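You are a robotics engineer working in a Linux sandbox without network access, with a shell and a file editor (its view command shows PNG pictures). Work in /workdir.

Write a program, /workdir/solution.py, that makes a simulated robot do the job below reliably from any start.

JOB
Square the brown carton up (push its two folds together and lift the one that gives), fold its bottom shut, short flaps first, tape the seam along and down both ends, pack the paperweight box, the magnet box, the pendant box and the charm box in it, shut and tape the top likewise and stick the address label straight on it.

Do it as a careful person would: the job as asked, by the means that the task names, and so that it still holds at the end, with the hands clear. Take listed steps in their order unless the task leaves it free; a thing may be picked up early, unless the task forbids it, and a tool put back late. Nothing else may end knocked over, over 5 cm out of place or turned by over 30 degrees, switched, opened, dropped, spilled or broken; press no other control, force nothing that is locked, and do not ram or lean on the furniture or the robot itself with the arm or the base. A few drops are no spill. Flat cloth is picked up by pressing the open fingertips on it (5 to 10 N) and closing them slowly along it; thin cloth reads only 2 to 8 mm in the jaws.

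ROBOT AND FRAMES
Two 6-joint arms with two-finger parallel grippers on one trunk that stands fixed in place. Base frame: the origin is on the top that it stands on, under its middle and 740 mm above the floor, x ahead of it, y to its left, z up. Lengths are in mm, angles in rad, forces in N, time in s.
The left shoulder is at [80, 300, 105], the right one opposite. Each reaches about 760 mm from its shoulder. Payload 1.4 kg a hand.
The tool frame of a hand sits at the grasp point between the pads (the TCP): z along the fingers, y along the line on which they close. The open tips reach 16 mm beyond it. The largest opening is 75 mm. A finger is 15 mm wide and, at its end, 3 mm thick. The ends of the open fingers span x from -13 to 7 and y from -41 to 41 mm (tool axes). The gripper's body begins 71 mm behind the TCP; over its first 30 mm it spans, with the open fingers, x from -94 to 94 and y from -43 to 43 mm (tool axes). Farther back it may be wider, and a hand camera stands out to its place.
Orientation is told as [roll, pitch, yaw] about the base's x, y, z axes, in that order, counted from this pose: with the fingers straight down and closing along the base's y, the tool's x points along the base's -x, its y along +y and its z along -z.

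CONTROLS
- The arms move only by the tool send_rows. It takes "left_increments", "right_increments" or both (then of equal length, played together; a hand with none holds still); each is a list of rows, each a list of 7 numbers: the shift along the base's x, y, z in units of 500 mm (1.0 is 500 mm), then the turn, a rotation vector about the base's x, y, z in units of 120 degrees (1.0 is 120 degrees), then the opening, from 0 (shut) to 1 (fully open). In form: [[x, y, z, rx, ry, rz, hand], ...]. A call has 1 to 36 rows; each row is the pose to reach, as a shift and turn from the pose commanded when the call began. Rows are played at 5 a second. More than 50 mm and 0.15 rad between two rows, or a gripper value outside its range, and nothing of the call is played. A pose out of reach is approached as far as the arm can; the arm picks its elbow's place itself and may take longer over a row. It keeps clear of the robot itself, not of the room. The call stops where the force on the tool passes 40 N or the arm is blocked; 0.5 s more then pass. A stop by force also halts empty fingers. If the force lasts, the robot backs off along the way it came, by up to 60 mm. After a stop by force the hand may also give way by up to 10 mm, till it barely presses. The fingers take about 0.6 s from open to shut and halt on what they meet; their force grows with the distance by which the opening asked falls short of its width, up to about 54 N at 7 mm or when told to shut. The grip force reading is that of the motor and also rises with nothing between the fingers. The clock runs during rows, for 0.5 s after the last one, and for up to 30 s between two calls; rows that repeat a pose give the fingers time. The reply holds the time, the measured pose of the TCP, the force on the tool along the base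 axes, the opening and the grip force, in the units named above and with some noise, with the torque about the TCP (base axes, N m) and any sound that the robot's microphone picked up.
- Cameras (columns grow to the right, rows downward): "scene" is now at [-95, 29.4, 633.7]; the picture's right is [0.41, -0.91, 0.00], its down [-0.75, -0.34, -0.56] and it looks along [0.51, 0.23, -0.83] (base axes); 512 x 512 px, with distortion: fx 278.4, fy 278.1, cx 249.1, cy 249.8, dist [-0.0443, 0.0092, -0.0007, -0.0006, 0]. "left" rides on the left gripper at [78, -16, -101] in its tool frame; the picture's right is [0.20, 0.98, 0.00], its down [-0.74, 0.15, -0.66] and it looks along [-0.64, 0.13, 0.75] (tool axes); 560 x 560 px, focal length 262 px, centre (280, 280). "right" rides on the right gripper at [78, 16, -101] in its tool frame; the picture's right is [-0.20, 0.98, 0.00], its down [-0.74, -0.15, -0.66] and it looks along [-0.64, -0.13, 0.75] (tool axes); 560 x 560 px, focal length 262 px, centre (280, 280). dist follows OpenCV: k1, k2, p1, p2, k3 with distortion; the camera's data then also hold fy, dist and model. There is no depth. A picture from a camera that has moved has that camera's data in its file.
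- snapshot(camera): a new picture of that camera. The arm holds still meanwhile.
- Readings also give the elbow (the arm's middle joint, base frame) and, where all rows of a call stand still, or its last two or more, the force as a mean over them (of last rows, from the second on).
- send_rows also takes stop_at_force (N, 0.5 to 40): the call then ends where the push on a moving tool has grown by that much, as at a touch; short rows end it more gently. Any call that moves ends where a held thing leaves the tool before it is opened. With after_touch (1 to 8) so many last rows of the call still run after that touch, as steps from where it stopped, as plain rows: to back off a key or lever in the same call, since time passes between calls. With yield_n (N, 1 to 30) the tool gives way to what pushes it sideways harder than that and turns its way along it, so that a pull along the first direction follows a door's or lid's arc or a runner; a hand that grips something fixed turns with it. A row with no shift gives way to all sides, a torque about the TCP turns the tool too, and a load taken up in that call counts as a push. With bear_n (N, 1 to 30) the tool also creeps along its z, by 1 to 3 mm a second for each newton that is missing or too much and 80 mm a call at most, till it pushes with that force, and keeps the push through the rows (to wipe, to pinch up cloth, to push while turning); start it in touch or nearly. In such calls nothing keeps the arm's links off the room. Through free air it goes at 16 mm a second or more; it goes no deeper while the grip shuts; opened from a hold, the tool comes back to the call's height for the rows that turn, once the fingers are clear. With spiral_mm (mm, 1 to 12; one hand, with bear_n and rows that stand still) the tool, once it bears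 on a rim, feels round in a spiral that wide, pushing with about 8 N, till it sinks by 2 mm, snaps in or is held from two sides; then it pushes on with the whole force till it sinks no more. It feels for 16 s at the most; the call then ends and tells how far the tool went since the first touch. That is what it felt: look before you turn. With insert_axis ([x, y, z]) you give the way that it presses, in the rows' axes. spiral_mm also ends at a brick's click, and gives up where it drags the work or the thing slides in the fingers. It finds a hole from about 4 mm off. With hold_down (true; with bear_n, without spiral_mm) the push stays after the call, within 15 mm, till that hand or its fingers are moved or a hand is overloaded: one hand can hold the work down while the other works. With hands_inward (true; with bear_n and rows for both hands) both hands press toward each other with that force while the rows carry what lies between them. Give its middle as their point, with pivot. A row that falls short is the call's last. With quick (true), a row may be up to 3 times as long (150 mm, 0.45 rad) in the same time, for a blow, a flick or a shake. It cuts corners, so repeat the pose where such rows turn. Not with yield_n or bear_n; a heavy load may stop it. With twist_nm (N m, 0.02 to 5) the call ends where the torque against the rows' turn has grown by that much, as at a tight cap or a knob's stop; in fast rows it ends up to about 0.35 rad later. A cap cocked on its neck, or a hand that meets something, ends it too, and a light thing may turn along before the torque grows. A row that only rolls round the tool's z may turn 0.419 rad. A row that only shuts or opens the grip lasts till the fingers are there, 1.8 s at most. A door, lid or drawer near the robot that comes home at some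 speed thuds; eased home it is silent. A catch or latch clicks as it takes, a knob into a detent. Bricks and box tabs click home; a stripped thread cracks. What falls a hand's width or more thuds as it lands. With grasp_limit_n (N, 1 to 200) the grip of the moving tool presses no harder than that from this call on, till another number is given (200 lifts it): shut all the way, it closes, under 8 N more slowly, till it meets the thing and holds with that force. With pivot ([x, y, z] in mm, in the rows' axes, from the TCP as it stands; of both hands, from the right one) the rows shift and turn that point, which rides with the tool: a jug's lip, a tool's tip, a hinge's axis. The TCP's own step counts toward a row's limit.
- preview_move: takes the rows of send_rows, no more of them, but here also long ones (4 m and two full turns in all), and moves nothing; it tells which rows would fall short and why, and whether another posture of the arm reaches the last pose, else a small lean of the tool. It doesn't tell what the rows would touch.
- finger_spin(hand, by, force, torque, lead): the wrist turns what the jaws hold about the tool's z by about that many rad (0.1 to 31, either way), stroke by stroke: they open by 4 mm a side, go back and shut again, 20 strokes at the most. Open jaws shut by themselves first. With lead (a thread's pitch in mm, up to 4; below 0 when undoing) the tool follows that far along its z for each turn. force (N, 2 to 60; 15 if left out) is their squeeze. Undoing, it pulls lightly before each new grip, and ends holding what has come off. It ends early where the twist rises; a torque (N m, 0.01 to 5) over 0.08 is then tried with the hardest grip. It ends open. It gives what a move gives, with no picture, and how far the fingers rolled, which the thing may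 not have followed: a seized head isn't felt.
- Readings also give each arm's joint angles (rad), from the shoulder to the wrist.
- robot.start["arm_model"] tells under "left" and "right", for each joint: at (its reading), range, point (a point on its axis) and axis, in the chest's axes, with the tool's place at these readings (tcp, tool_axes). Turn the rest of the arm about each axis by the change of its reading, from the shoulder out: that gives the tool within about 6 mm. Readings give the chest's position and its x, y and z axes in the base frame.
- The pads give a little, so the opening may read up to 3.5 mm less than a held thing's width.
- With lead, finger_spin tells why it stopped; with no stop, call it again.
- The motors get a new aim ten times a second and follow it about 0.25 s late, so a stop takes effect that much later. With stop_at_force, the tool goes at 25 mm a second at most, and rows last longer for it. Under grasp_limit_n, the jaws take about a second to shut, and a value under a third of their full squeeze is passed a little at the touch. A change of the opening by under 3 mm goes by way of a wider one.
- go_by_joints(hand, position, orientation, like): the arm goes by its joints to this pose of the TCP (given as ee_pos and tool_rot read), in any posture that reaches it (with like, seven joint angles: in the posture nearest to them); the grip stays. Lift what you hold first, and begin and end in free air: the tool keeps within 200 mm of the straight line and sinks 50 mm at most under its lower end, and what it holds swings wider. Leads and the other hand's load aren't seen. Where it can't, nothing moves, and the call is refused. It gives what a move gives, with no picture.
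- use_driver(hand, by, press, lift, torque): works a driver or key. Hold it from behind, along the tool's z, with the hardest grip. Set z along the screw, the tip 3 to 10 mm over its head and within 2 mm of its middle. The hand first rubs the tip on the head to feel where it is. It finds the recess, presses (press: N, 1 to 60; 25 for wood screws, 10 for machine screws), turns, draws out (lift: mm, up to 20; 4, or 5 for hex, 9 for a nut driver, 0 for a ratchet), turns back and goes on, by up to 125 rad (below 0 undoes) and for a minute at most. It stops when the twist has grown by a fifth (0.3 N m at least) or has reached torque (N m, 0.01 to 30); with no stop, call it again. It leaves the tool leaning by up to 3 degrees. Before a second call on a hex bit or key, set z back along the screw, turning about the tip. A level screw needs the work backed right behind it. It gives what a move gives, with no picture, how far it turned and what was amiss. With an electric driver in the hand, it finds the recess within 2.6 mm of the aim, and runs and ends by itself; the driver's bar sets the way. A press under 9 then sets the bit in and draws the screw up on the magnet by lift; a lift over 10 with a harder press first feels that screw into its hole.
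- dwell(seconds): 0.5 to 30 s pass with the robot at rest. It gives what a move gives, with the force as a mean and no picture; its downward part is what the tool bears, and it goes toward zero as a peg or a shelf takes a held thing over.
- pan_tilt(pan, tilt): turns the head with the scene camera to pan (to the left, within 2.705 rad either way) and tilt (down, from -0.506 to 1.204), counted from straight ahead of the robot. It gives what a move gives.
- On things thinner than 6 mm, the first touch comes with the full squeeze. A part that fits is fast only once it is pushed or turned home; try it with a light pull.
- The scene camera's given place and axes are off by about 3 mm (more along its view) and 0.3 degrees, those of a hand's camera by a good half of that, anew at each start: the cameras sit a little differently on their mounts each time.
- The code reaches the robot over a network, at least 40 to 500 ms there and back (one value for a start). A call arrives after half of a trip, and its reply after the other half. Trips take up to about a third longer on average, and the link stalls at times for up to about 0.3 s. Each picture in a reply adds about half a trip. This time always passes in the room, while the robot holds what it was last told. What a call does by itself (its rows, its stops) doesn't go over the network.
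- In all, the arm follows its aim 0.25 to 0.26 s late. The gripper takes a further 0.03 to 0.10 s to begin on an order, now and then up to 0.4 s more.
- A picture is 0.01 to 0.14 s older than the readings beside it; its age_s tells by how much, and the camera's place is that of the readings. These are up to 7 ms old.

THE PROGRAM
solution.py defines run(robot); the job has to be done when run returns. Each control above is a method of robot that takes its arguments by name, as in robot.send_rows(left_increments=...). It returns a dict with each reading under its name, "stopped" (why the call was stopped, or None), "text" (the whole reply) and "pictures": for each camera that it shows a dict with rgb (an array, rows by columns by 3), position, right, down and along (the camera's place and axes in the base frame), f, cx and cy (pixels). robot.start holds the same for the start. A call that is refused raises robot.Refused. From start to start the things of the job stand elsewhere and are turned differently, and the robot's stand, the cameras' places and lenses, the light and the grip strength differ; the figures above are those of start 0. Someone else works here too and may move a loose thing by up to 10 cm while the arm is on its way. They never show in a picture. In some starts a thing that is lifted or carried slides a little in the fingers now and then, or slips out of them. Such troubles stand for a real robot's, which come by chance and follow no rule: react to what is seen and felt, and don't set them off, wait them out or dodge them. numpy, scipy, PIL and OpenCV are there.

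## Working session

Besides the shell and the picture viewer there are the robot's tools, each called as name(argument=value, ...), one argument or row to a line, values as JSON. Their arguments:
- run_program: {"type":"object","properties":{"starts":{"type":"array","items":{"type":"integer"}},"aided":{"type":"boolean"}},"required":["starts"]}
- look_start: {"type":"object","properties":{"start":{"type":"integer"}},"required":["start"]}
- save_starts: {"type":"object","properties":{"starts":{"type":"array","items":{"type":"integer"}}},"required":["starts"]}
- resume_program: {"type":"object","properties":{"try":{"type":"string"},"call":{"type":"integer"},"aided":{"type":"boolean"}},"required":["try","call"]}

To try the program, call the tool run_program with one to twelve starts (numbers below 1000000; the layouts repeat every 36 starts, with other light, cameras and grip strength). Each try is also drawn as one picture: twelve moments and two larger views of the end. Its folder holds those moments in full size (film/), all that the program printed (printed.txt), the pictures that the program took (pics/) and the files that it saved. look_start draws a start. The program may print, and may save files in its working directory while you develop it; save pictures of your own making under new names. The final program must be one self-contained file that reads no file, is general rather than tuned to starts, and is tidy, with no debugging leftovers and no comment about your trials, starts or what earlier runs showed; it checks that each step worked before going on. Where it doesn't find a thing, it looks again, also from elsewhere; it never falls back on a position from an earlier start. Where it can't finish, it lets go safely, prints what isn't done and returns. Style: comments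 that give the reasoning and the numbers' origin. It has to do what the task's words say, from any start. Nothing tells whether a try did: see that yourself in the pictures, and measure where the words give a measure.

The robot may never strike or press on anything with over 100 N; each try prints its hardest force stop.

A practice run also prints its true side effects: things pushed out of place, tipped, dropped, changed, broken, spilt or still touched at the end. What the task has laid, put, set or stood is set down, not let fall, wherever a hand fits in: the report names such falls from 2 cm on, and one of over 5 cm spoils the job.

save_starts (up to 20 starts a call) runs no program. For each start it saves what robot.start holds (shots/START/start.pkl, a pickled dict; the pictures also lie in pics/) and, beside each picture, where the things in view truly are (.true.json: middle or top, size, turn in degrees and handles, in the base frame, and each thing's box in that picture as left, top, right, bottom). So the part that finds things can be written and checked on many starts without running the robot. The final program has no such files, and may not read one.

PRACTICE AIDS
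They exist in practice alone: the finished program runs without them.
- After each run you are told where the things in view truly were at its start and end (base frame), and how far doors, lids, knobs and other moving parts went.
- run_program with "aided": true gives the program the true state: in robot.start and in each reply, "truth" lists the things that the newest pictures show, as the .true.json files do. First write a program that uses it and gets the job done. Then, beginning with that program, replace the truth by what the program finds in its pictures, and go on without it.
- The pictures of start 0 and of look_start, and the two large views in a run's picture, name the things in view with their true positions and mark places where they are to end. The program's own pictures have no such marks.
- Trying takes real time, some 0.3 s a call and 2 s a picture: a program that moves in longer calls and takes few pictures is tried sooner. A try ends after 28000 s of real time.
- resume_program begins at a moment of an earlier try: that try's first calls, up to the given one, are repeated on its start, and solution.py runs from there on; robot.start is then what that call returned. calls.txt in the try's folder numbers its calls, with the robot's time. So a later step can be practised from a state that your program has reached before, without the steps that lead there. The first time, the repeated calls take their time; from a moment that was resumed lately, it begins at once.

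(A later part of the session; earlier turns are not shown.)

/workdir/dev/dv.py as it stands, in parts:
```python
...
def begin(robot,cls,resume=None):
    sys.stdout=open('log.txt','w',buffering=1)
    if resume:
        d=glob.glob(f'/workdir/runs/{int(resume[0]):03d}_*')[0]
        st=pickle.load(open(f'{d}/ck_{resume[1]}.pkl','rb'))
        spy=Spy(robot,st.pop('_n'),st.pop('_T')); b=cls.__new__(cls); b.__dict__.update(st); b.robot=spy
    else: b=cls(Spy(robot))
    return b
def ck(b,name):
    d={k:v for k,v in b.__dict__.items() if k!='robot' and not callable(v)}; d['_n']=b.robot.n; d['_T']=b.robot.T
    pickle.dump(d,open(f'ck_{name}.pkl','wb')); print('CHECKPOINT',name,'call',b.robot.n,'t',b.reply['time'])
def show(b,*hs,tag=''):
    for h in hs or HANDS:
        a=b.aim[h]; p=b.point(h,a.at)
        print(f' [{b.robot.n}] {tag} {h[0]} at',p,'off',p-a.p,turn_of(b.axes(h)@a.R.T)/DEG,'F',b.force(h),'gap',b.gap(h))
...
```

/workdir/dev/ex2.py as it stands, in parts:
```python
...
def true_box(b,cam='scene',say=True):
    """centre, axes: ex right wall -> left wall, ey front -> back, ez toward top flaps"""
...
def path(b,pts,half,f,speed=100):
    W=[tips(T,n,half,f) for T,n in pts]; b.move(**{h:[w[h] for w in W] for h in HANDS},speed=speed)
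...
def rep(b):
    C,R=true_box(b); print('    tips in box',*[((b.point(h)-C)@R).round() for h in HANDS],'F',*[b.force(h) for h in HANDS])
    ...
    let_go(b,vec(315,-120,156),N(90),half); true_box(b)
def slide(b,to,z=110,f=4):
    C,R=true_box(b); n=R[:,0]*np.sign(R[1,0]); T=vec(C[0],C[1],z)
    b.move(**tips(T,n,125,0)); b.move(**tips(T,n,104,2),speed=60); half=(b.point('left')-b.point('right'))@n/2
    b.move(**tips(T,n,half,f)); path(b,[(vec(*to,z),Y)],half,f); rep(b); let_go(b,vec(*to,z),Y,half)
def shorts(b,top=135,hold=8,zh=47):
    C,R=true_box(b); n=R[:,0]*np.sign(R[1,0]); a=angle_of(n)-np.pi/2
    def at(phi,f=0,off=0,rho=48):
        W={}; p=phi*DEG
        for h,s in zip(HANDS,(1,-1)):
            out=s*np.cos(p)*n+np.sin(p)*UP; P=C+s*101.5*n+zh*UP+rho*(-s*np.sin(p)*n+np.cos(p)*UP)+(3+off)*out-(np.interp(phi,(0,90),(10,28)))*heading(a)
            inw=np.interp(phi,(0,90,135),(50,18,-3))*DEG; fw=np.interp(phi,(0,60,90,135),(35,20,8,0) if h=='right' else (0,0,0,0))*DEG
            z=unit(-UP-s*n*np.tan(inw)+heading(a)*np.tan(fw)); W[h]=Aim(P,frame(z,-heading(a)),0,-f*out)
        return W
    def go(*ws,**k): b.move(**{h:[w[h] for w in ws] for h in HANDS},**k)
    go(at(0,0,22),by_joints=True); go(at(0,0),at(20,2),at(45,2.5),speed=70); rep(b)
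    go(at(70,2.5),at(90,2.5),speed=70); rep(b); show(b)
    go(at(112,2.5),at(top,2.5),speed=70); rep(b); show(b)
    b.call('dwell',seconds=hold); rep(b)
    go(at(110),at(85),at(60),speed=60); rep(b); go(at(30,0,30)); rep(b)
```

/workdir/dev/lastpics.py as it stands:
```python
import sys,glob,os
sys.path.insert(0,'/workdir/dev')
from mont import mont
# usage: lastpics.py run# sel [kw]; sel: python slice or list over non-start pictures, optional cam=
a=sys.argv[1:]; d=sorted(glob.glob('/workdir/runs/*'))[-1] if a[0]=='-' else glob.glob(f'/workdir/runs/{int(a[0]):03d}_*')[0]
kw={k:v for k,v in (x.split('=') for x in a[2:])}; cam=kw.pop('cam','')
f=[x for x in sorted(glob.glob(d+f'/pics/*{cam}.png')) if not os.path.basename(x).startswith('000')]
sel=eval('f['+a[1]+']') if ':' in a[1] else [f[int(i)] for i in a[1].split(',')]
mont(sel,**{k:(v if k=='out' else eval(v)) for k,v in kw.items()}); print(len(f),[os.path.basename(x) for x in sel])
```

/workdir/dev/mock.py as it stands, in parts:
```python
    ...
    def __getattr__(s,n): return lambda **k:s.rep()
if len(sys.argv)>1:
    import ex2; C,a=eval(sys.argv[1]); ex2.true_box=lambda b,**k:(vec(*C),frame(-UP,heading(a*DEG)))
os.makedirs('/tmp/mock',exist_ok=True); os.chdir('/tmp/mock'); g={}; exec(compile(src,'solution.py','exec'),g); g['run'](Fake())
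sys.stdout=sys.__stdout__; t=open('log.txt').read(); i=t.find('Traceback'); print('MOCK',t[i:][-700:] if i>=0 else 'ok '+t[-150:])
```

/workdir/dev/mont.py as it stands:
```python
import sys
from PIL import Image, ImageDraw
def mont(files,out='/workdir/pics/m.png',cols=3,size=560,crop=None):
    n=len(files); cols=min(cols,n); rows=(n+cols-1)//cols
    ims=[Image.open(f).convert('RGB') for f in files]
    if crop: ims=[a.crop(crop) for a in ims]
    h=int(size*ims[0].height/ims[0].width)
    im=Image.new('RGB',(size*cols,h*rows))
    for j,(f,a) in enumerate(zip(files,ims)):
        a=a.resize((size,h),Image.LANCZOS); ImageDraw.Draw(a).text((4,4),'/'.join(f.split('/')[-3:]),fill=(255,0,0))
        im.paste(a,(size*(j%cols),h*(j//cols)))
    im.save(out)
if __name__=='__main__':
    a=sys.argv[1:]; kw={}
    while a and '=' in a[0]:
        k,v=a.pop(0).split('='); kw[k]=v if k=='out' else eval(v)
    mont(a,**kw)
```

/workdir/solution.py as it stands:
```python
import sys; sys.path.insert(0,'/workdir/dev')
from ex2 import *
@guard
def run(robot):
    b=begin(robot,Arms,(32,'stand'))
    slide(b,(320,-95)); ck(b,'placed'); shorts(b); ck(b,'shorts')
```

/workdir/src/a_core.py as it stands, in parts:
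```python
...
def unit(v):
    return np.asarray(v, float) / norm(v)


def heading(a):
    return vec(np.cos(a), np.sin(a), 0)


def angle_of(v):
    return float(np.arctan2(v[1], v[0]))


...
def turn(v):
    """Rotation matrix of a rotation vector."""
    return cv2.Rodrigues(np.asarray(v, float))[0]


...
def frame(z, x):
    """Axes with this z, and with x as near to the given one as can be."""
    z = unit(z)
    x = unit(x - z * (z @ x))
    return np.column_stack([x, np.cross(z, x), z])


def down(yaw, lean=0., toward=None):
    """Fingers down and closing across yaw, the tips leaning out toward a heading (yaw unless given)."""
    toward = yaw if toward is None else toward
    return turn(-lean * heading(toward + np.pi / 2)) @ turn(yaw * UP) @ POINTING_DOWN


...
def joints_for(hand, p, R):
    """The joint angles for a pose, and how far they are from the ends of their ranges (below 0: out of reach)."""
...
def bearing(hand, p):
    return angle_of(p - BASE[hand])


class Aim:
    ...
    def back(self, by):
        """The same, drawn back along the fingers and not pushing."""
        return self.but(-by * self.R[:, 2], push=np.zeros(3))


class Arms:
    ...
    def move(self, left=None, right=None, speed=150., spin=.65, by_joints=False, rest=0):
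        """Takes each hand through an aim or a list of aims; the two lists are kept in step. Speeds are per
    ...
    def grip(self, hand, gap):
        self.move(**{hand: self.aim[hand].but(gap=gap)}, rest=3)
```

```bash
cd /workdir && cat >> dev/ex2.py <<'EOF'
def leaned(h,a,want=.12):
    """lean the tool outward till the wrist pitch is in range"""
    for d in range(0,70,2):
        R=turn(-d*DEG*heading(bearing(h,a.p)+np.pi/2))@a.R; q,m=joints_for(h,a.p-R@a.at,R)
        if HIGH[3]-q[3]>want and q[2]>.35: break
    return a.but(R=R)
EOF
sed -i 's/W\[h\]=Aim(P,frame(z,-heading(a)),0,-f\*out)/W[h]=leaned(h,Aim(P,frame(z,-heading(a)),0,-f*out))/; s/def shorts(b,top=135,hold=8/def shorts(b,top=115,hold=10/; s/go(at(112,2.5),at(top,2.5)/go(at(top,2.5)/; s/go(at(110),at(85)/go(at(100),at(85)/' dev/ex2.py; python3 dev/mock.py "(320,-95,122),90"
```

```text
MOCK ok  3.9 -1.8]
    tips in box [ 106.  -16. -105.] [-106.  -16. -105.] F [ 0.7 -1.2  1. ] [-1.7  3.9 -1.8]
CHECKPOINT shorts call 90 t 123.80000000000001
```

resume_program(
  try="032_start13",
  call=78,
  aided=true,
)

```text
start 13: the program ran to its end; ended at 113 s after 4 calls; force stops 0; side effects: none; picture: runs/033_start13/film.png
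truly, at the start (base frame, mm): brown carton middle [247.0, -187.0, 2.0], turned 98.0 degrees; paperweight box middle [182.0, -502.0, 28.0], turned -129.0 degrees; brown carton inside top [292.0, -181.0, 74.0], turned 98.0 degrees; magnet box middle [115.0, -576.0, 28.0], turned -137.0 degrees; pendant box middle [257.0, -568.0, 28.0], turned -134.0 degrees; charm box middle [190.0, -643.0, 28.0], turned -126.0 degrees; address label middle [277.0, 312.0, 75.0], turned 121.0 degrees; brown carton left bottom flap middle [333.0, -205.0, 8.0], turned to 0.0 degrees (shut 90.0, open 0.0); label feeder middle [254.0, 299.0, 38.0], turned 121.0 degrees; brown carton front bottom flap middle [333.0, -175.0, 2.0], turned to 0.0 degrees (shut 90.0, open 0.0); brown carton left wall middle [252.0, -217.0, 8.0], turned to 2.0 degrees (shut 90.0, open 0.0); brown carton left top flap middle [170.0, -229.0, 8.0], turned to 0.0 degrees (shut 90.0, open 0.0); brown carton front top flap middle [162.0, -199.0, 2.0], turned to 0.0 degrees (shut 90.0, open 0.0); red tape gun middle [208.0, 115.0, 29.0], turned -175.0 degrees; brown carton back bottom flap middle [313.0, -37.0, 11.0], turned to 0.0 degrees (shut 90.0, open 0.0); brown carton back wall middle [228.0, -49.0, 11.0], turned to 178.0 degrees (shut 90.0, open 0.0)
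truly, at the end (base frame, mm): brown carton middle [333.0, -135.0, 122.0], turned 77.0 degrees; brown carton inside top [263.0, -119.0, 166.0], turned 77.0 degrees; pendant box middle [257.0, -568.0, 28.0], turned -134.0 degrees; charm box middle [190.0, -643.0, 28.0], turned -126.0 degrees; address label middle [277.0, 312.0, 75.0], turned 121.0 degrees; brown carton right wall middle [284.0, -23.0, 122.0], turned to 92.5 degrees (shut 90.0, open 0.0); brown carton left wall middle [240.0, -222.0, 122.0], turned to 92.5 degrees (shut 90.0, open 0.0); brown carton right bottom flap middle [284.0, -23.0, 204.0], turned to 0.0 degrees (shut 90.0, open 0.0); brown carton left bottom flap middle [240.0, -222.0, 204.0], turned to 0.0 degrees (shut 90.0, open 0.0); brown carton left top flap middle [240.0, -221.0, 39.0], turned to 1.0 degrees (shut 90.0, open 0.0); brown carton right top flap middle [284.0, -23.0, 39.0], turned to 0.1 degrees (shut 90.0, open 0.0); brown carton back wall middle [191.0, -110.0, 122.0], turned to 87.5 degrees (shut 90.0, open 0.0); brown carton back bottom flap middle [191.0, -110.0, 208.0], turned to -0.0 degrees (shut 90.0, open 0.0); brown carton front bottom flap middle [332.0, -135.0, 208.0], turned to 1.2 degrees (shut 90.0, open 0.0); brown carton back top flap middle [191.0, -110.0, 35.0], turned to 0.1 degrees (shut 90.0, open 0.0); brown carton front top flap middle [333.0, -135.0, 35.0], turned to 0.2 degrees (shut 90.0, open 0.0)
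truly, parts that move: brown carton left bottom flap turns from 90 (shut) to 0 (open) degrees: 0 at the start, 0 to 0 on the way, 0 at the end; brown carton front bottom flap turns from 90 (shut) to 0 (open) degrees: 0 at the start, 0 to 1.2 on the way, 1.2 at the end; brown carton left wall turns from 90 (shut) to 0 (open) degrees: 2 at the start, 2 to 114.5 on the way, 92.5 at the end; brown carton left top flap turns from 90 (shut) to 0 (open) degrees: 0 at the start, 0 to 1 on the way, 1 at the end; brown carton front top flap turns from 90 (shut) to 0 (open) degrees: 0 at the start, 0 to 0.2 on the way, 0.2 at the end; brown carton back bottom flap turns from 90 (shut) to 0 (open) degrees: 0 at the start, 0 to 0 on the way, -0 at the end; brown carton back wall turns from 90 (shut) to 0 (open) degrees: 178 at the start, 65.5 to 178 on the way, 87.5 at the end; brown carton right wall turns from 90 (shut) to 0 (open) degrees: 83.9 at the start, 83.9 to 114.5 on the way, 92.5 at the end
```

```bash
cd /workdir && dev/log 160;  python3 dev/lastpics.py - -6: size=420 cols=3 "crop=(150,100,400,350)"
```

```text
/workdir/runs/033_start13 20:15
   BOX [ 262. -122.  122.] ex [-22. -98.  -0.] ez [   0.    0. -100.] th 92 
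  >> 80 right hand out of reach, approached as far as the arm can: row 4 (row 4: the arm would meet the robot's body; short by 25.0 mm and 0.0 rad)
Traceback (most recent call last):
  File "/workdir/dev/dv.py", line 44, in g
    try: f(robot)
         ~^^^^^^^
  File "solution.py", line 6, in run
    slide(b,(320,-95)); ck(b,'placed'); shorts(b); ck(b,'shorts')
    ~~~~~^^^^^^^^^^^^^
  File "/workdir/dev/ex2.py", line 41, in slide
    b.move(**tips(T,n,125,0)); b.move(**tips(T,n,104,2),speed=60); half=(b.point('left')-b.point('right'))@n/2
    ~~~~~~^^^^^^^^^^^^^^^^^^^
  File "/workdir/src/a_core.py", line 200, in move
    self.play({h: r + r[-1:] * rest for h, r in rows.items()})
    ~~~~~~~~~^^^^^^^^^^^^^^^^^^^^^^^^^^^^^^^^^^^^^^^^^^^^^^^^^
  File "/workdir/src/a_core.py", line 223, in play
    raise Trouble(f'a move ended early ({why})')
dv.Trouble: a move ended early (right hand out of reach, approached as far as the arm can: row 4 (row 4: the arm would meet the robot's body; short by 25.0 mm a
2 ['100_scene.png', '101_scene.png']
```

View /workdir/pics/m.png

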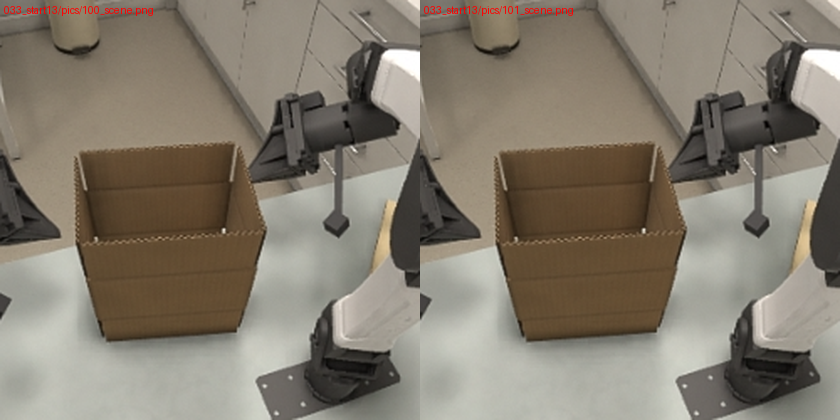

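```bash
cd /workdir && sed -i 's/T=vec(C\[0\],C\[1\],z)$/T=vec(C[0],C[1],z)+35*heading(angle_of(n)-np.pi\/2); to=(to[0]+35,to[1])/; s/def slide(b,to,z=110/def slide(b,to,z=135/' dev/ex2.py; python3 dev/mock.py "(320,-95,122),90"
```

```text
MOCK ok  3.9 -1.8]
    tips in box [ 106.  -16. -105.] [-106.  -16. -105.] F [ 0.7 -1.2  1. ] [-1.7  3.9 -1.8]
CHECKPOINT shorts call 90 t 123.80000000000001
```

resume_program(
  try="032_start13",
  call=78,
  aided=true,
)

```text
start 13: the program ran to its end; ended at 139 s after 21 calls; force stops 0; side effects: none; picture: runs/034_start13/film.png
truly, at the start (base frame, mm): brown carton middle [247.0, -187.0, 2.0], turned 98.0 degrees; paperweight box middle [182.0, -502.0, 28.0], turned -129.0 degrees; brown carton inside top [292.0, -181.0, 74.0], turned 98.0 degrees; magnet box middle [115.0, -576.0, 28.0], turned -137.0 degrees; pendant box middle [257.0, -568.0, 28.0], turned -134.0 degrees; charm box middle [190.0, -643.0, 28.0], turned -126.0 degrees; address label middle [277.0, 312.0, 75.0], turned 121.0 degrees; brown carton left bottom flap middle [333.0, -205.0, 8.0], turned to 0.0 degrees (shut 90.0, open 0.0); label feeder middle [254.0, 299.0, 38.0], turned 121.0 degrees; brown carton front bottom flap middle [333.0, -175.0, 2.0], turned to 0.0 degrees (shut 90.0, open 0.0); brown carton left wall middle [252.0, -217.0, 8.0], turned to 2.0 degrees (shut 90.0, open 0.0); brown carton left top flap middle [170.0, -229.0, 8.0], turned to 0.0 degrees (shut 90.0, open 0.0); brown carton front top flap middle [162.0, -199.0, 2.0], turned to 0.0 degrees (shut 90.0, open 0.0); red tape gun middle [208.0, 115.0, 29.0], turned -175.0 degrees; brown carton back bottom flap middle [313.0, -37.0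, 11.0], turned to 0.0 degrees (shut 90.0, open 0.0); brown carton back wall middle [228.0, -49.0, 11.0], turned to 178.0 degrees (shut 90.0, open 0.0)
truly, at the end (base frame, mm): brown carton middle [382.0, -102.0, 122.0], turned 89.0 degrees; paperweight box middle [182.0, -502.0, 28.0], turned -129.0 degrees; brown carton inside top [310.0, -101.0, 166.0], turned 89.0 degrees; pendant box middle [257.0, -568.0, 28.0], turned -134.0 degrees; charm box middle [190.0, -643.0, 28.0], turned -126.0 degrees; address label middle [277.0, 312.0, 75.0], turned 121.0 degrees; brown carton right bottom flap middle [310.0, -27.0, 185.0], turned to 61.7 degrees (shut 90.0, open 0.0); brown carton left bottom flap middle [310.0, -167.0, 183.0], turned to 65.4 degrees (shut 90.0, open 0.0); brown carton left wall middle [308.0, -199.0, 122.0], turned to 87.2 degrees (shut 90.0, open 0.0); brown carton right wall middle [312.0, 4.0, 122.0], turned to 87.2 degrees (shut 90.0, open 0.0); brown carton back bottom flap middle [238.0, -93.0, 208.0], turned to -0.0 degrees (shut 90.0, open 0.0); brown carton front bottom flap middle [383.0, -102.0, 208.0], turned to -1.5 degrees (shut 90.0, open 0.0); brown carton back wall middle [238.0, -93.0, 122.0], turned to 92.8 degrees (shut 90.0, open 0.0); brown carton left top flap middle [308.0, -199.0, 39.0], turned to 1.0 degrees (shut 90.0, open 0.0); brown carton right top flap middle [312.0, 4.0, 39.0], turned to 0.1 degrees (shut 90.0, open 0.0); brown carton back top flap middle [239.0, -93.0, 35.0], turned to 1.6 degrees (shut 90.0, open 0.0)
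truly, parts that move: brown carton left bottom flap turns from 90 (shut) to 0 (open) degrees: 0 at the start, 0 to 110 on the way, 65.4 at the end; brown carton front bottom flap turns from 90 (shut) to 0 (open) degrees: 0 at the start, -1.8 to 1.2 on the way, -1.5 at the end; brown carton left wall turns from 90 (shut) to 0 (open) degrees: 2 at the start, 2 to 92.5 on the way, 87.2 at the end; brown carton left top flap turns from 90 (shut) to 0 (open) degrees: 0 at the start, 0 to 1 on the way, 1 at the end; brown carton front top flap turns from 90 (shut) to 0 (open) degrees: 0 at the start, 0 to 0.2 on the way, 0.1 at the end; brown carton back bottom flap turns from 90 (shut) to 0 (open) degrees: 0 at the start, 0 to 0 on the way, -0 at the end; brown carton back wall turns from 90 (shut) to 0 (open) degrees: 178 at the start, 87.5 to 178 on the way, 92.8 at the end; brown carton right bottom flap turns from 90 (shut) to 0 (open) degrees: 0 at the start, 0 to 104 on the way, 61.7 at the end
```

```bash
cd /workdir && dev/log 160;  python3 dev/lastpics.py - -6: size=420 cols=3 "crop=(150,100,400,350)"
```

```text
/workdir/runs/034_start13 20:16
   BOX [ 262. -122.  122.] ex [-22. -98.  -0.] ez [   0.    0. -100.] th 92 
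   BOX [319. -94. 122.] ex [  -2. -100.   -0.] ez [  -0.    0. -100.] th 88 
    tips in box [-106.  -33.  -13.] [104. -35. -14.] F [-2.6  4.1 -2.5] [-2.  -3.6 -0.6]
CHECKPOINT placed call 85 t 115.9
   BOX [318. -94. 122.] ex [  -2. -100.   -0.] ez [   0.    0. -100.] th 87 
   BOX [316. -96. 121.] ex [  -2. -100.   -0.] ez [   0.    0. -100.] th 87 lb=40 rb=39
    tips in box [-78.  16. -85.] [ 73.  11. -84.] F [-2.5  6.3 -1.1] [-1.9 -4.6 -0.4]
   BOX [310. -96. 121.] ex [  -2. -100.    0.] ez [   0.   -0. -100.] th 87 bt=6 lb=85 rb=84
    tips in box [-61.  17. -53.] [ 55.  11. -52.] F [-2.3  4.9  0.4] [-0.9 -2.3  0.7]
 [91]  l at [293.9 -34.2 174.3] off [2.7 6.1 2.6] [ 0.  -1.  -0.1] F [-2.3  4.9  0.4] gap 0.0
 [91]  r at [ 298.4 -150.8  173.5] off [ 9.1 -3.5  1.9] [-0.1 -2.7 -0.3] F [-0.9 -2.3  0.7] gap 0.1
   BOX [310. -96. 121.] ex [  -2. -100.   -0.] ez [   0.   -0. -100.] th 87 bt=6 lb=110 rb=103
    tips in box [-63.  17. -36.] [ 58.  11. -32.] F [-1.4  1.8  1.5] [-0.9 -1.7  2.4]
 [93]  l at [294.4 -32.4 157.8] off [3.2 4.7 6.7] [-0.5 -0.9 -0.1] F [-1.4  1.8  1.5] gap 0.0
 [93]  r at [ 297.8 -153.6  153.6] off [ 8.5 -3.1  2.5] [ 0.  -2.7 -0.3] F [-0.9 -1.7  2.4] gap 0.1
   BOX [310. -96. 121.] ex [  -2. -100.    0.] ez [   0.   -0. -100.] th 87 bt=6 lb=110 rb=104
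    tips in box [-63.  17. -36.] [ 58.  11. -32.] F [0.1 1.6 2.7] [-0.4 -1.5  1.3]
   BOX [310. -98. 122.] ex [  -2. -100.    0.] ez [   0.   -0. -100.] th 87 lb=65 rb=64
    tips in box [-63.  15. -70.] [ 58.  13. -73.] F [ 1.5 -1.5  2. ] [3.4 0.7 2.8]
   BOX [310. -98. 122.] ex [  -2. -100.    0.] ez [   0.   -0. -100.] th 87 lb=65 rb=62
    tips in box [-108.    7. -103.] [ 103.    7. -100.] F [ 3.3 -2.   1.7] [-0.9  0.8 -2.2]
CHECKPOINT shorts call 99 t 138.1
10 ['112_scene.png', '114_scene.png', '116_scene.png', '119_scene.png', '121_scene.png', '123_scene.png']
```

View /workdir/pics/m.png

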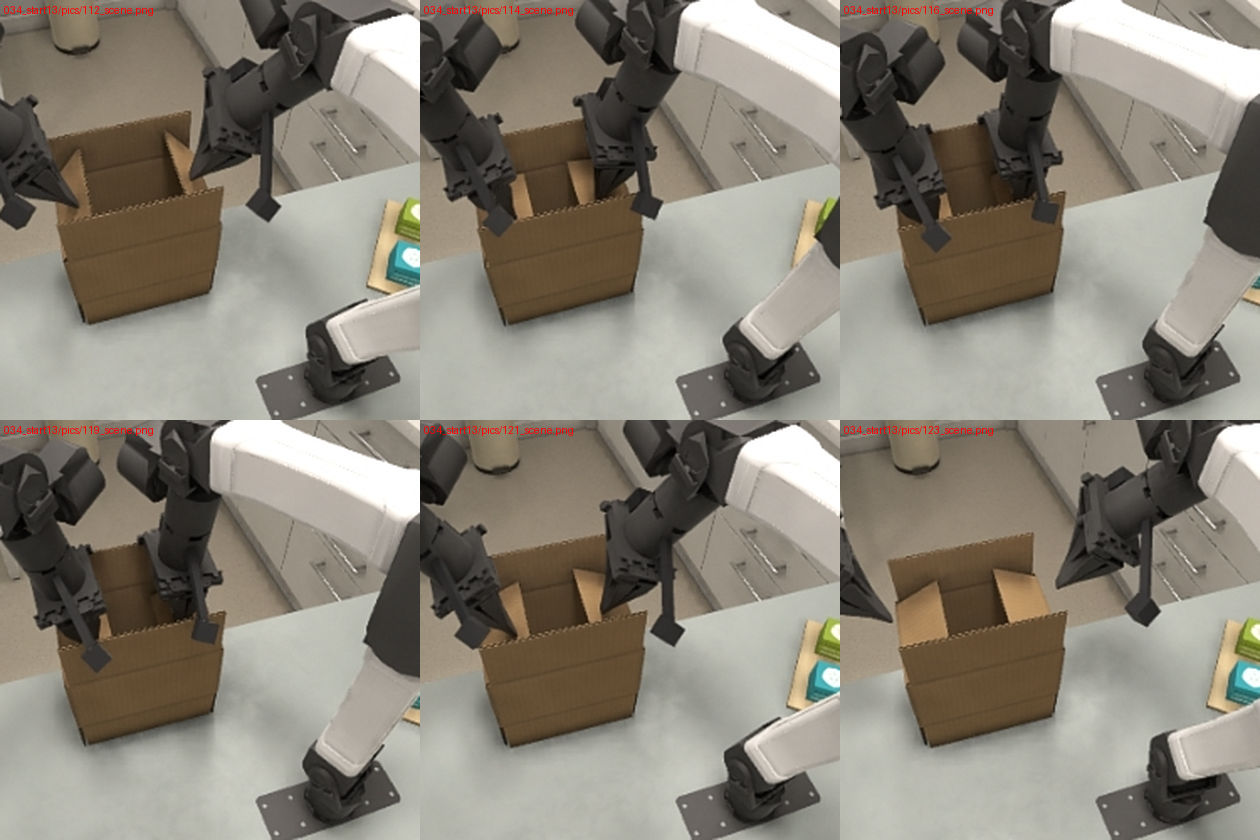

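```bash
cd /workdir
cat >> dev/ex2.py <<'EOF'
def yaw_by_flap(b,to):
    C,R=true_box(b); n=R[:,0]*np.sign(R[1,0]); a=angle_of(n)-np.pi/2; C=C*vec(1,1,0)
    def at(C,a,g): return Aim(C+71.5*heading(a)+212*UP,down(a-np.pi/2,50*DEG),g)
    b.move(right=b.aim['right'].but(-70*Y+20*UP),left=b.aim['left'].but(60*UP+30*Y))
    b.move(left=at(C,a,60).back(70),by_joints=True); b.move(left=at(C,a,60),speed=100); b.grip('left',0); show(b,'left')
    b.move(left=[at(C+t*(vec(*to,0)-C),a+t*(np.pi/2-a),0) for t in(.25,.5,.75,1)]); rep(b); show(b,'left')
    b.grip('left',50); b.move(left=b.aim['left'].back(70)); rep(b)
def longs(b,top=95,f=3.5):
    C,R=true_box(b); n=R[:,1]*np.sign(R[1,1]); a=angle_of(n)-np.pi/2
    def at(phi,f=0,off=0,rho=48):
        W={}; p=phi*DEG
        for h,s in zip(HANDS,(1,-1)):
            out=s*np.cos(p)*n+np.sin(p)*UP; P=C+s*71.5*n+50*UP+rho*(-s*np.sin(p)*n+np.cos(p)*UP)+(3+off)*out
            inw=np.interp(phi,(0,90),(55,40))*DEG; fw=np.interp(phi,(0,90),(35,20) if h=='right' else (0,0))*DEG
            z=unit(-UP-s*n*np.tan(inw)+heading(a)*np.tan(fw)); W[h]=leaned(h,Aim(P,frame(z,-heading(a)),0,-f*out))
        return W
    def go(*ws,**k): b.move(**{h:[w[h] for w in ws] for h in HANDS},**k)
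    go(at(0,0,25),by_joints=True); go(at(0,0),at(15,f),speed=70); rep(b); go(at(40,f),speed=70); rep(b)
    go(at(70,f),at(top,f),speed=70); rep(b); show(b)
    go(at(85),at(60),speed=60); rep(b); go(at(30,0,30)); rep(b)
EOF
cat > solution.py <<'EOF'
import sys; sys.path.insert(0,'/workdir/dev')
from ex2 import *
@guard
def run(robot):
    b=begin(robot,Arms,(34,'shorts'))
    yaw_by_flap(b,(300,-100)); ck(b,'yawed'); longs(b); ck(b,'longs')
EOF
python3 dev/mock.py "(310,-95,122),90";python3 dev/mock.py "(310,-95,122),0"
```

```text
MOCK  for h in HANDS},**k)
                     ~~~~~~^^^^^^^^^^^^^^^^^^^^^^^^^^^^^^^^^^^^^^^^^^^^^
  File "/workdir/src/a_core.py", line 188, in move
    part = {h: [self.between(h, self.aim[h], last[h], ends[h], (k + 1) / count, by_joints)
                ~~~~~~~~~~~~^^^^^^^^^^^^^^^^^^^^^^^^^^^^^^^^^^^^^^^^^^^^^^^^^^^^^^^^^^^^^^
  File "/workdir/src/a_core.py", line 173, in between
    return q0 + t * (self.command(hand, end) - q0)
                     ~~~~~~~~~~~~^^^^^^^^^^^
  File "/workdir/src/a_core.py", line 165, in command
    raise Trouble(f'the {hand} hand cannot reach {aim.p.round()} {q.round(2)}')
dv.Trouble: the left hand cannot reach [210. -95. 220.] [-1.6  0.3  1.4  1.4 -1.   3.1]

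MOCK =100); b.grip('left',0); show(b,'left')
    ~~~~~~^^^^^^^^^^^^^^^^^^^^^^^^^^^^^^^^^^^^^^^^^
  File "/workdir/src/a_core.py", line 188, in move
    part = {h: [self.between(h, self.aim[h], last[h], ends[h], (k + 1) / count, by_joints)
                ~~~~~~~~~~~~^^^^^^^^^^^^^^^^^^^^^^^^^^^^^^^^^^^^^^^^^^^^^^^^^^^^^^^^^^^^^^
  File "/workdir/src/a_core.py", line 173, in between
    return q0 + t * (self.command(hand, end) - q0)
                     ~~~~~~~~~~~~^^^^^^^^^^^
  File "/workdir/src/a_core.py", line 165, in command
    raise Trouble(f'the {hand} hand cannot reach {aim.p.round()} {q.round(2)}')
dv.Trouble: the left hand cannot reach [ 364. -166.  257.] [-0.8  1.1  0.2  2.5  0.6  2.5]
```

```bash
cd /workdir && python3 - <<'EOF'
s=open('/workdir/dev/mock.py').read()
i=s.index('if len(sys.argv)>1'); j=s.index('os.makedirs')
s=s[:i]+'''if len(sys.argv)>1:
    import ex2; D=eval('dict('+sys.argv[1]+')')
    def tb(b,**k):
        v=D.get(sys._getframe(1).f_code.co_name,list(D.values())[0]); return vec(*v[:3]),frame(-UP if v[2]>100 else UP,heading(v[3]*DEG))
    for m in list(sys.modules.values()):
        if getattr(m,'true_box',None): m.true_box=tb
'''+s[j:]
open('/workdir/dev/mock.py','w').write(s)
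EOF
python3 dev/mock.py "yaw_by_flap=(310,-95,122,90),longs=(300,-100,122,0)"
```

```text
MOCK ok  0.8 -2.2]
    tips in box [  71.  -10. -108.] [ -81.  -10. -108.] F [ 3.3 -2.   1.7] [-0.9  0.8 -2.2]
CHECKPOINT longs call 112 t 163.69999999999996
```

resume_program(
  try="034_start13",
  call=99,
  aided=true,
)

```text
start 13: the program ran to its end; ended at 167 s after 22 calls; force stops 0; side effects: none; picture: runs/035_start13/film.png
truly, at the start (base frame, mm): brown carton middle [247.0, -187.0, 2.0], turned 98.0 degrees; paperweight box middle [182.0, -502.0, 28.0], turned -129.0 degrees; brown carton inside top [292.0, -181.0, 74.0], turned 98.0 degrees; magnet box middle [115.0, -576.0, 28.0], turned -137.0 degrees; pendant box middle [257.0, -568.0, 28.0], turned -134.0 degrees; charm box middle [190.0, -643.0, 28.0], turned -126.0 degrees; address label middle [277.0, 312.0, 75.0], turned 121.0 degrees; brown carton left bottom flap middle [333.0, -205.0, 8.0], turned to 0.0 degrees (shut 90.0, open 0.0); label feeder middle [254.0, 299.0, 38.0], turned 121.0 degrees; brown carton front bottom flap middle [333.0, -175.0, 2.0], turned to 0.0 degrees (shut 90.0, open 0.0); brown carton left wall middle [252.0, -217.0, 8.0], turned to 2.0 degrees (shut 90.0, open 0.0); brown carton left top flap middle [170.0, -229.0, 8.0], turned to 0.0 degrees (shut 90.0, open 0.0); brown carton front top flap middle [162.0, -199.0, 2.0], turned to 0.0 degrees (shut 90.0, open 0.0); red tape gun middle [208.0, 115.0, 29.0], turned -175.0 degrees; brown carton back bottom flap middle [313.0, -37.0, 11.0], turned to 0.0 degrees (shut 90.0, open 0.0); brown carton back wall middle [228.0, -49.0, 11.0], turned to 178.0 degrees (shut 90.0, open 0.0)
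truly, at the end (base frame, mm): brown carton middle [339.0, 0.0, 122.0], turned 169.0 degrees; paperweight box middle [182.0, -502.0, 28.0], turned -129.0 degrees; brown carton inside top [326.0, -71.0, 166.0], turned 169.0 degrees; pendant box middle [257.0, -568.0, 28.0], turned -134.0 degrees; address label middle [277.0, 312.0, 75.0], turned 121.0 degrees; brown carton back bottom flap middle [306.0, -139.0, 208.0], turned to 1.2 degrees (shut 90.0, open 0.0); brown carton front bottom flap middle [339.0, 0.0, 208.0], turned to -0.6 degrees (shut 90.0, open 0.0); brown carton right bottom flap middle [253.0, -58.0, 185.0], turned to 61.5 degrees (shut 90.0, open 0.0); brown carton back wall middle [306.0, -140.0, 122.0], turned to 92.6 degrees (shut 90.0, open 0.0); brown carton left bottom flap middle [391.0, -82.0, 183.0], turned to 65.4 degrees (shut 90.0, open 0.0); brown carton right wall middle [222.0, -51.0, 122.0], turned to 87.4 degrees (shut 90.0, open 0.0); brown carton left wall middle [423.0, -89.0, 122.0], turned to 87.4 degrees (shut 90.0, open 0.0); brown carton back top flap middle [306.0, -140.0, 35.0], turned to 0.6 degrees (shut 90.0, open 0.0); brown carton front top flap middle [339.0, -1.0, 35.0], turned to 0.8 degrees (shut 90.0, open 0.0); brown carton right top flap middle [223.0, -51.0, 39.0], turned to 0.1 degrees (shut 90.0, open 0.0); brown carton left top flap middle [422.0, -89.0, 39.0], turned to 1.0 degrees (shut 90.0, open 0.0)
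truly, parts that move: brown carton left bottom flap turns from 90 (shut) to 0 (open) degrees: 0 at the start, 0 to 110 on the way, 65.4 at the end; brown carton front bottom flap turns from 90 (shut) to 0 (open) degrees: 0 at the start, -2.7 to 6.3 on the way, -0.6 at the end; brown carton left wall turns from 90 (shut) to 0 (open) degrees: 2 at the start, 2 to 92.5 on the way, 87.4 at the end; brown carton left top flap turns from 90 (shut) to 0 (open) degrees: 0 at the start, 0 to 1 on the way, 1 at the end; brown carton front top flap turns from 90 (shut) to 0 (open) degrees: 0 at the start, -1.3 to 2.6 on the way, 0.8 at the end; brown carton back bottom flap turns from 90 (shut) to 0 (open) degrees: 0 at the start, -0.1 to 2.1 on the way, 1.2 at the end; brown carton back wall turns from 90 (shut) to 0 (open) degrees: 178 at the start, 87.5 to 178 on the way, 92.6 at the end; brown carton right bottom flap turns from 90 (shut) to 0 (open) degrees: 0 at the start, 0 to 104 on the way, 61.5 at the end
```

```bash
cd /workdir && dev/log 160;  python3 dev/lastpics.py - -8: size=350 cols=4 "crop=(150,100,400,350)"
```

```text
/workdir/runs/035_start13 20:19
   BOX [310. -98. 122.] ex [  -2. -100.    0.] ez [   0.   -0. -100.] th 87 lb=65 rb=62
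 [104]  l at [380.7 -97.6 215.4] off [-0.8  1.2  3.4] [-0.4 -0.2 -0.3] F [-3.5  4.5  0. ] gap 2.5
   BOX [ 292. -107.  123.] ex [100.   1.   2.] ez [   2.   -0. -100.] th 87 fb=-3 lb=65 rb=62
    tips in box [ 13. -85. -95.] [  13.  165. -121.] F [0.7 4.3 1.3] [-1.   1.1 -2. ]
 [106]  l at [301.8 -22.3 218.3] off [1.8 6.2 6.3] [ 0.3 -0.9 -0.2] F [0.7 4.3 1.3] gap 2.5
   BOX [ 293. -107.  122.] ex [100.   1.   0.] ez [   0.    0. -100.] th 87 lb=65 rb=62
    tips in box [ -44.  -68. -138.] [  10.  165. -123.] F [ 0.9  3.6 -4.1] [-1.1  0.7 -2. ]
CHECKPOINT yawed call 109 t 154.2
   BOX [ 293. -107.  122.] ex [100.   1.   0.] ez [   0.    0. -100.] th 87 lb=65 rb=62
   BOX [ 314. -100.  125.] ex [ 99. -14.  -0.] ez [  -1.   -6. -100.] th 88 lb=65 rb=62
    tips in box [ -30.  -41. -103.] [-15.  73. -92.] F [-3.3  1.8 -0.3] [ 1.6 -2.9  1.6]
   BOX [318. -80. 121.] ex [ 98. -20.  -0.] ez [  -0.   -0. -100.] th 88 lb=65 rb=62
    tips in box [-27.  -8. -93.] [-15.  73. -87.] F [-2.2  3.5  0.8] [-2.1 -2.6  0.4]
   BOX [322. -74. 121.] ex [ 97. -22.   0.] ez [   0.    0. -100.] th 90 fb=6 lb=66 rb=62
    tips in box [-25.   8. -78.] [-14.  73. -48.] F [-1.2  5.2 10.6] [-1.2 -4.4  1.9]
 [117]  l at [296.3 -76.5 199. ] off [ 3.5  7.1 28.5] [-2.9 -3.4 -0.2] F [-1.2  5.2 10.6] gap 0.0
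 [117]  r at [ 292.6 -142.4  169.8] off [ -0.6 -12.   -0.7] [-2.4 -0.1 -1.7] F [-1.2 -4.4  1.9] gap 0.1
   BOX [323. -74. 121.] ex [ 98. -20.   0.] ez [   0.   -0. -100.] th 89 fb=5 lb=65 rb=62
    tips in box [-27.  10. -84.] [-18.  74. -65.] F [ 2.8 -0.9  5.2] [ 2.2 -1.6 -0.2]
   BOX [323. -70. 122.] ex [ 98. -19.   0.] ez [   0.   -0. -100.] th 87 lb=65 rb=62
    tips in box [ -33.  -30. -106.] [  -9.  116. -105.] F [ 1.5 -1.7  1.2] [-1.3  2.6 -2.8]
CHECKPOINT longs call 121 t 166.7
10 ['134_scene.png', '137_scene.png', '138_scene.png', '141_scene.png', '143_scene.png', '145_scene.png', '147_scene.png', '149_scene.png']
```

View /workdir/pics/m.png

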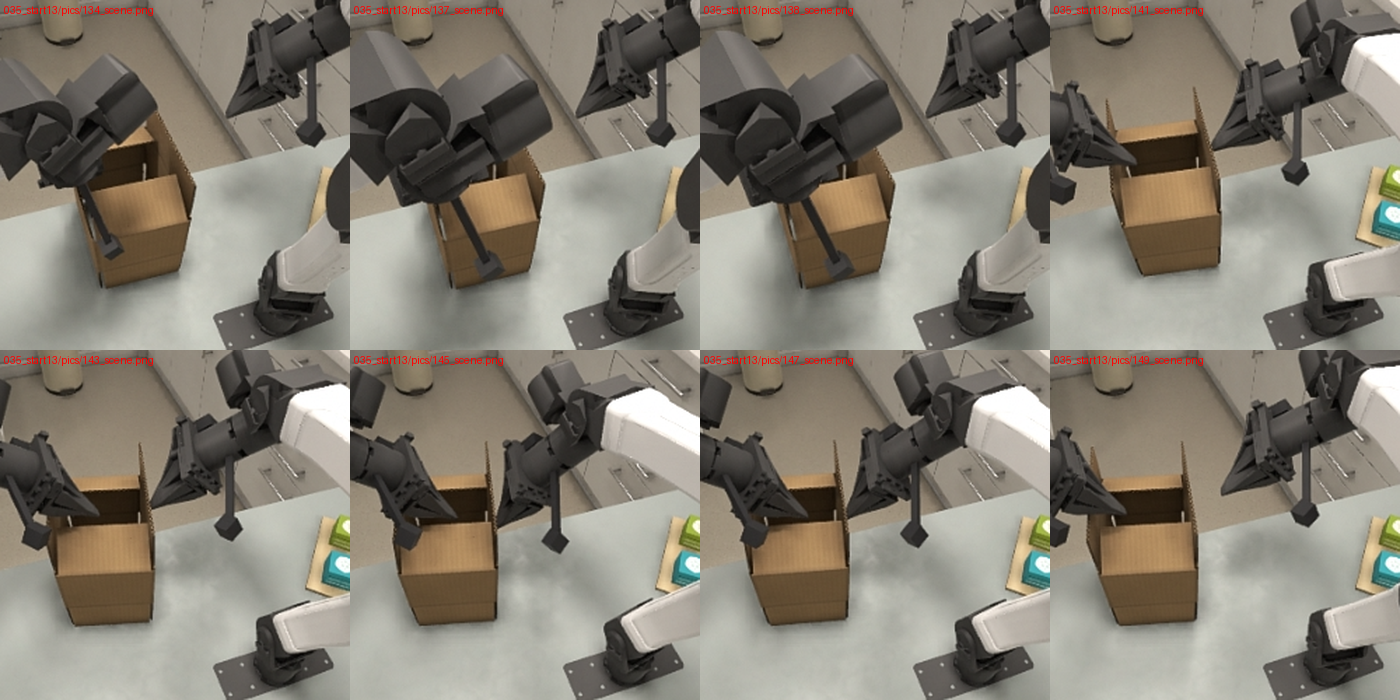

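```bash
cd /workdir
cat > dev/f4.py <<'EOF'
from geo import *
import itertools
FL=vec(-90,0,-58); TP=vec(-8,0,16); MID=(FL+TP)/2
def flank(d,roll=0,pitch=0):
    """tool axes with the -x flank level and its tip toward heading d"""
    e=unit(TP-FL); n=np.cross(Y,e); n*=np.sign(n[2]); T=np.column_stack([e,n,np.cross(e,n)]); W=np.column_stack([heading(d),-UP,np.cross(heading(d),-UP)])
    return turn(roll*heading(d))@turn(pitch*heading(d+np.pi/2))@W@T.T
if __name__=='__main__':
 for z in (155,85):
  for xw,yw in((300,-100),(330,-50),(270,-150)):
   for h in HANDS:
    res=[]
    for d in range(-180,180,15):
      best=max((joints_for(h,vec(xw,yw,z)-flank(d*DEG,r*DEG)@MID,flank(d*DEG,r*DEG))[1],r) for r in(-30,-15,0,15,30))
      if best[0]>0: res.append(f'{d}:{best[0]:.2f}/{best[1]}')
    print(z,xw,yw,h,*res)
EOF
cd dev; python3 f4.py
```

```text
155 300 -100 left -165:0.08/30 -150:0.56/30 -135:0.43/30 -120:0.13/30 0:0.09/-30 15:0.39/-30 30:0.61/-30 45:0.15/-30
155 300 -100 right -75:0.04/30 -60:0.35/30 -45:0.68/30 -30:0.42/30 -15:0.09/30 90:0.02/30 105:0.31/0 120:0.69/-30 135:0.45/-30 150:0.13/-30
155 330 -50 left -150:0.40/30 -135:0.61/30 -120:0.27/30 15:0.26/-30 30:0.60/-30 45:0.41/-30
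155 330 -50 right -60:0.31/30 -45:0.68/30 -30:0.43/30 -15:0.11/30 105:0.20/-30 120:0.54/-15 135:0.57/-30 150:0.20/-30
155 270 -150 left -165:0.19/30 -150:0.63/30 -135:0.29/30 -120:0.02/30 0:0.19/-30 15:0.51/-30 30:0.37/-30
155 270 -150 right -75:0.08/30 -60:0.34/30 -45:0.63/30 -30:0.41/15 -15:0.12/-30 90:0.17/15 105:0.51/-30 120:0.55/-30 135:0.27/-30 150:0.02/-30
85 300 -100 left -165:0.36/30 -150:0.70/30 -135:0.43/30 -120:0.13/30 0:0.09/-30 15:0.39/-30 30:0.72/-30 45:0.42/-30
85 300 -100 right -90:0.05/30 -75:0.31/30 -60:0.63/30 -45:0.70/30 -30:0.42/0 -15:0.13/-30 90:0.02/30 105:0.33/15 120:0.69/-30 135:0.67/-30 150:0.40/-30 165:0.12/-30
85 330 -50 left -165:0.21/30 -150:0.65/30 -135:0.61/15 -120:0.27/30 15:0.26/-30 30:0.60/-15 45:0.66/-30 60:0.22/-30
85 330 -50 right -75:0.21/30 -60:0.57/30 -45:0.70/30 -30:0.43/0 -15:0.13/-30 105:0.20/-30 120:0.54/-15 135:0.68/-30 150:0.46/-30 165:0.11/-30
85 270 -150 left -165:0.47/30 -150:0.63/30 -135:0.29/30 -120:0.02/30 0:0.19/-30 15:0.51/-15 30:0.64/-30 45:0.10/-30
85 270 -150 right -90:0.14/30 -75:0.36/30 -60:0.64/30 -45:0.68/15 -30:0.41/0 -15:0.14/-30 90:0.22/30 105:0.51/-15 120:0.61/-15 135:0.56/-30 150:0.30/-30 165:0.10/-30
```

```bash
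cd /workdir && cat > solution.py <<'EOF'
import sys; sys.path.insert(0,'/workdir/dev')
from ex2 import *
@guard
def run(robot):
    b=begin(robot,Arms,(34,'placed'))
    shorts(b,122,.5); shorts(b,122,.5); shorts(b,122,30)
EOF
python3 dev/mock.py "shorts=(310,-95,122,90)"
```

```text
MOCK ok 74.] [-61. -22. -74.] F [ 2.5 -2.  -0.3] [-2.4  3.1 -1.5]
    tips in box [ 106.  -16. -105.] [-106.  -16. -105.] F [ 2.5 -2.  -0.3] [-2.4  3.1 -1.5]
```

resume_program(
  try="034_start13",
  call=85,
  aided=true,
)

```text
start 13: the program ran to its end; ended at 185 s after 42 calls; force stops 0; side effects: none; picture: runs/036_start13/film.png
truly, at the start (base frame, mm): brown carton middle [247.0, -187.0, 2.0], turned 98.0 degrees; paperweight box middle [182.0, -502.0, 28.0], turned -129.0 degrees; brown carton inside top [292.0, -181.0, 74.0], turned 98.0 degrees; magnet box middle [115.0, -576.0, 28.0], turned -137.0 degrees; pendant box middle [257.0, -568.0, 28.0], turned -134.0 degrees; charm box middle [190.0, -643.0, 28.0], turned -126.0 degrees; address label middle [277.0, 312.0, 75.0], turned 121.0 degrees; brown carton left bottom flap middle [333.0, -205.0, 8.0], turned to 0.0 degrees (shut 90.0, open 0.0); label feeder middle [254.0, 299.0, 38.0], turned 121.0 degrees; brown carton front bottom flap middle [333.0, -175.0, 2.0], turned to 0.0 degrees (shut 90.0, open 0.0); brown carton left wall middle [252.0, -217.0, 8.0], turned to 2.0 degrees (shut 90.0, open 0.0); brown carton left top flap middle [170.0, -229.0, 8.0], turned to 0.0 degrees (shut 90.0, open 0.0); brown carton front top flap middle [162.0, -199.0, 2.0], turned to 0.0 degrees (shut 90.0, open 0.0); red tape gun middle [208.0, 115.0, 29.0], turned -175.0 degrees; brown carton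 back bottom flap middle [313.0, -37.0, 11.0], turned to 0.0 degrees (shut 90.0, open 0.0); brown carton back wall middle [228.0, -49.0, 11.0], turned to 178.0 degrees (shut 90.0, open 0.0)
truly, at the end (base frame, mm): brown carton middle [379.0, -102.0, 122.0], turned 90.0 degrees; paperweight box middle [182.0, -502.0, 28.0], turned -129.0 degrees; brown carton inside top [307.0, -101.0, 166.0], turned 90.0 degrees; pendant box middle [257.0, -568.0, 28.0], turned -134.0 degrees; charm box middle [190.0, -643.0, 28.0], turned -126.0 degrees; address label middle [277.0, 312.0, 75.0], turned 121.0 degrees; brown carton right bottom flap middle [306.0, -29.0, 182.0], turned to 66.7 degrees (shut 90.0, open 0.0); brown carton left bottom flap middle [308.0, -166.0, 179.0], turned to 72.5 degrees (shut 90.0, open 0.0); brown carton left wall middle [306.0, -200.0, 122.0], turned to 87.2 degrees (shut 90.0, open 0.0); brown carton right wall middle [308.0, 4.0, 122.0], turned to 87.2 degrees (shut 90.0, open 0.0); brown carton back bottom flap middle [235.0, -94.0, 208.0], turned to -1.0 degrees (shut 90.0, open 0.0); brown carton front bottom flap middle [380.0, -102.0, 208.0], turned to -1.4 degrees (shut 90.0, open 0.0); brown carton back wall middle [235.0, -94.0, 122.0], turned to 92.8 degrees (shut 90.0, open 0.0); brown carton left top flap middle [306.0, -199.0, 39.0], turned to 1.0 degrees (shut 90.0, open 0.0); brown carton right top flap middle [308.0, 4.0, 39.0], turned to 0.1 degrees (shut 90.0, open 0.0); brown carton back top flap middle [236.0, -94.0, 35.0], turned to 1.6 degrees (shut 90.0, open 0.0)
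truly, parts that move: brown carton left bottom flap turns from 90 (shut) to 0 (open) degrees: 0 at the start, 0 to 121 on the way, 72.5 at the end; brown carton front bottom flap turns from 90 (shut) to 0 (open) degrees: 0 at the start, -3.4 to 1.2 on the way, -1.4 at the end; brown carton left wall turns from 90 (shut) to 0 (open) degrees: 2 at the start, 2 to 92.5 on the way, 87.2 at the end; brown carton left top flap turns from 90 (shut) to 0 (open) degrees: 0 at the start, 0 to 1 on the way, 1 at the end; brown carton front top flap turns from 90 (shut) to 0 (open) degrees: 0 at the start, 0 to 0.2 on the way, 0.1 at the end; brown carton back bottom flap turns from 90 (shut) to 0 (open) degrees: 0 at the start, -1 to 0 on the way, -1 at the end; brown carton back wall turns from 90 (shut) to 0 (open) degrees: 178 at the start, 87.5 to 178 on the way, 92.8 at the end; brown carton right bottom flap turns from 90 (shut) to 0 (open) degrees: 0 at the start, 0 to 111.7 on the way, 66.7 at the end
```

```bash
cd /workdir && dev/log 160 | grep BOX
```

```text
   BOX [318. -94. 122.] ex [  -2. -100.   -0.] ez [   0.    0. -100.] th 87 
   BOX [316. -96. 121.] ex [  -2. -100.   -0.] ez [   0.    0. -100.] th 87 lb=40 rb=39
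   BOX [310. -96. 121.] ex [  -2. -100.    0.] ez [   0.   -0. -100.] th 87 bt=6 lb=85 rb=84
   BOX [310. -95. 121.] ex [  -2. -100.   -0.] ez [   0.    0. -100.] th 87 bt=6 fb=-3 lb=116 rb=107
   BOX [310. -95. 121.] ex [  -2. -100.   -0.] ez [   0.    0. -100.] th 87 bt=6 fb=-3 lb=116 rb=107
   BOX [310. -98. 122.] ex [  -2. -100.    0.] ez [   0.   -0. -100.] th 87 lb=64 rb=64
   BOX [310. -98. 122.] ex [  -2. -100.    0.] ez [   0.   -0. -100.] th 87 lb=64 rb=59
   BOX [310. -98. 122.] ex [  -2. -100.    0.] ez [   0.   -0. -100.] th 87 lb=64 rb=59
   BOX [310. -98. 122.] ex [  -2. -100.   -0.] ez [   0.    0. -100.] th 87 lb=64 rb=59
   BOX [308. -98. 121.] ex [  -2. -100.    0.] ez [   0.   -0. -100.] th 87 bt=2 lb=90 rb=88
   BOX [308. -98. 121.] ex [  -1. -100.    0.] ez [   0.   -0. -100.] th 87 bt=3 lb=120 rb=108
   BOX [308. -98. 121.] ex [  -1. -100.    0.] ez [   0.   -0. -100.] th 87 bt=3 lb=120 rb=108
   BOX [308. -98. 122.] ex [  -1. -100.    0.] ez [   0.   -0. -100.] th 87 lb=69 rb=65
   BOX [308. -98. 122.] ex [  -1. -100.    0.] ez [   0.   -0. -100.] th 87 lb=69 rb=62
   BOX [308. -98. 122.] ex [  -1. -100.    0.] ez [   0.   -0. -100.] th 87 lb=69 rb=62
   BOX [308. -98. 122.] ex [  -1. -100.   -0.] ez [   0.    0. -100.] th 87 lb=69 rb=62
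   BOX [307. -98. 121.] ex [  -1. -100.    0.] ez [   0.   -0. -100.] th 87 bt=2 lb=91 rb=89
   BOX [307. -98. 121.] ex [  -1. -100.    0.] ez [   0.   -0. -100.] th 87 bt=2 lb=121 rb=109
   BOX [306. -98. 121.] ex [  -1. -100.    0.] ez [   0.   -0. -100.] th 87 bt=2 lb=121 rb=112
   BOX [307. -98. 122.] ex [  -1. -100.    0.] ez [   0.   -0. -100.] th 87 lb=72 rb=67
   BOX [307. -98. 122.] ex [  -1. -100.    0.] ez [   0.   -0. -100.] th 87 lb=72 rb=67
```

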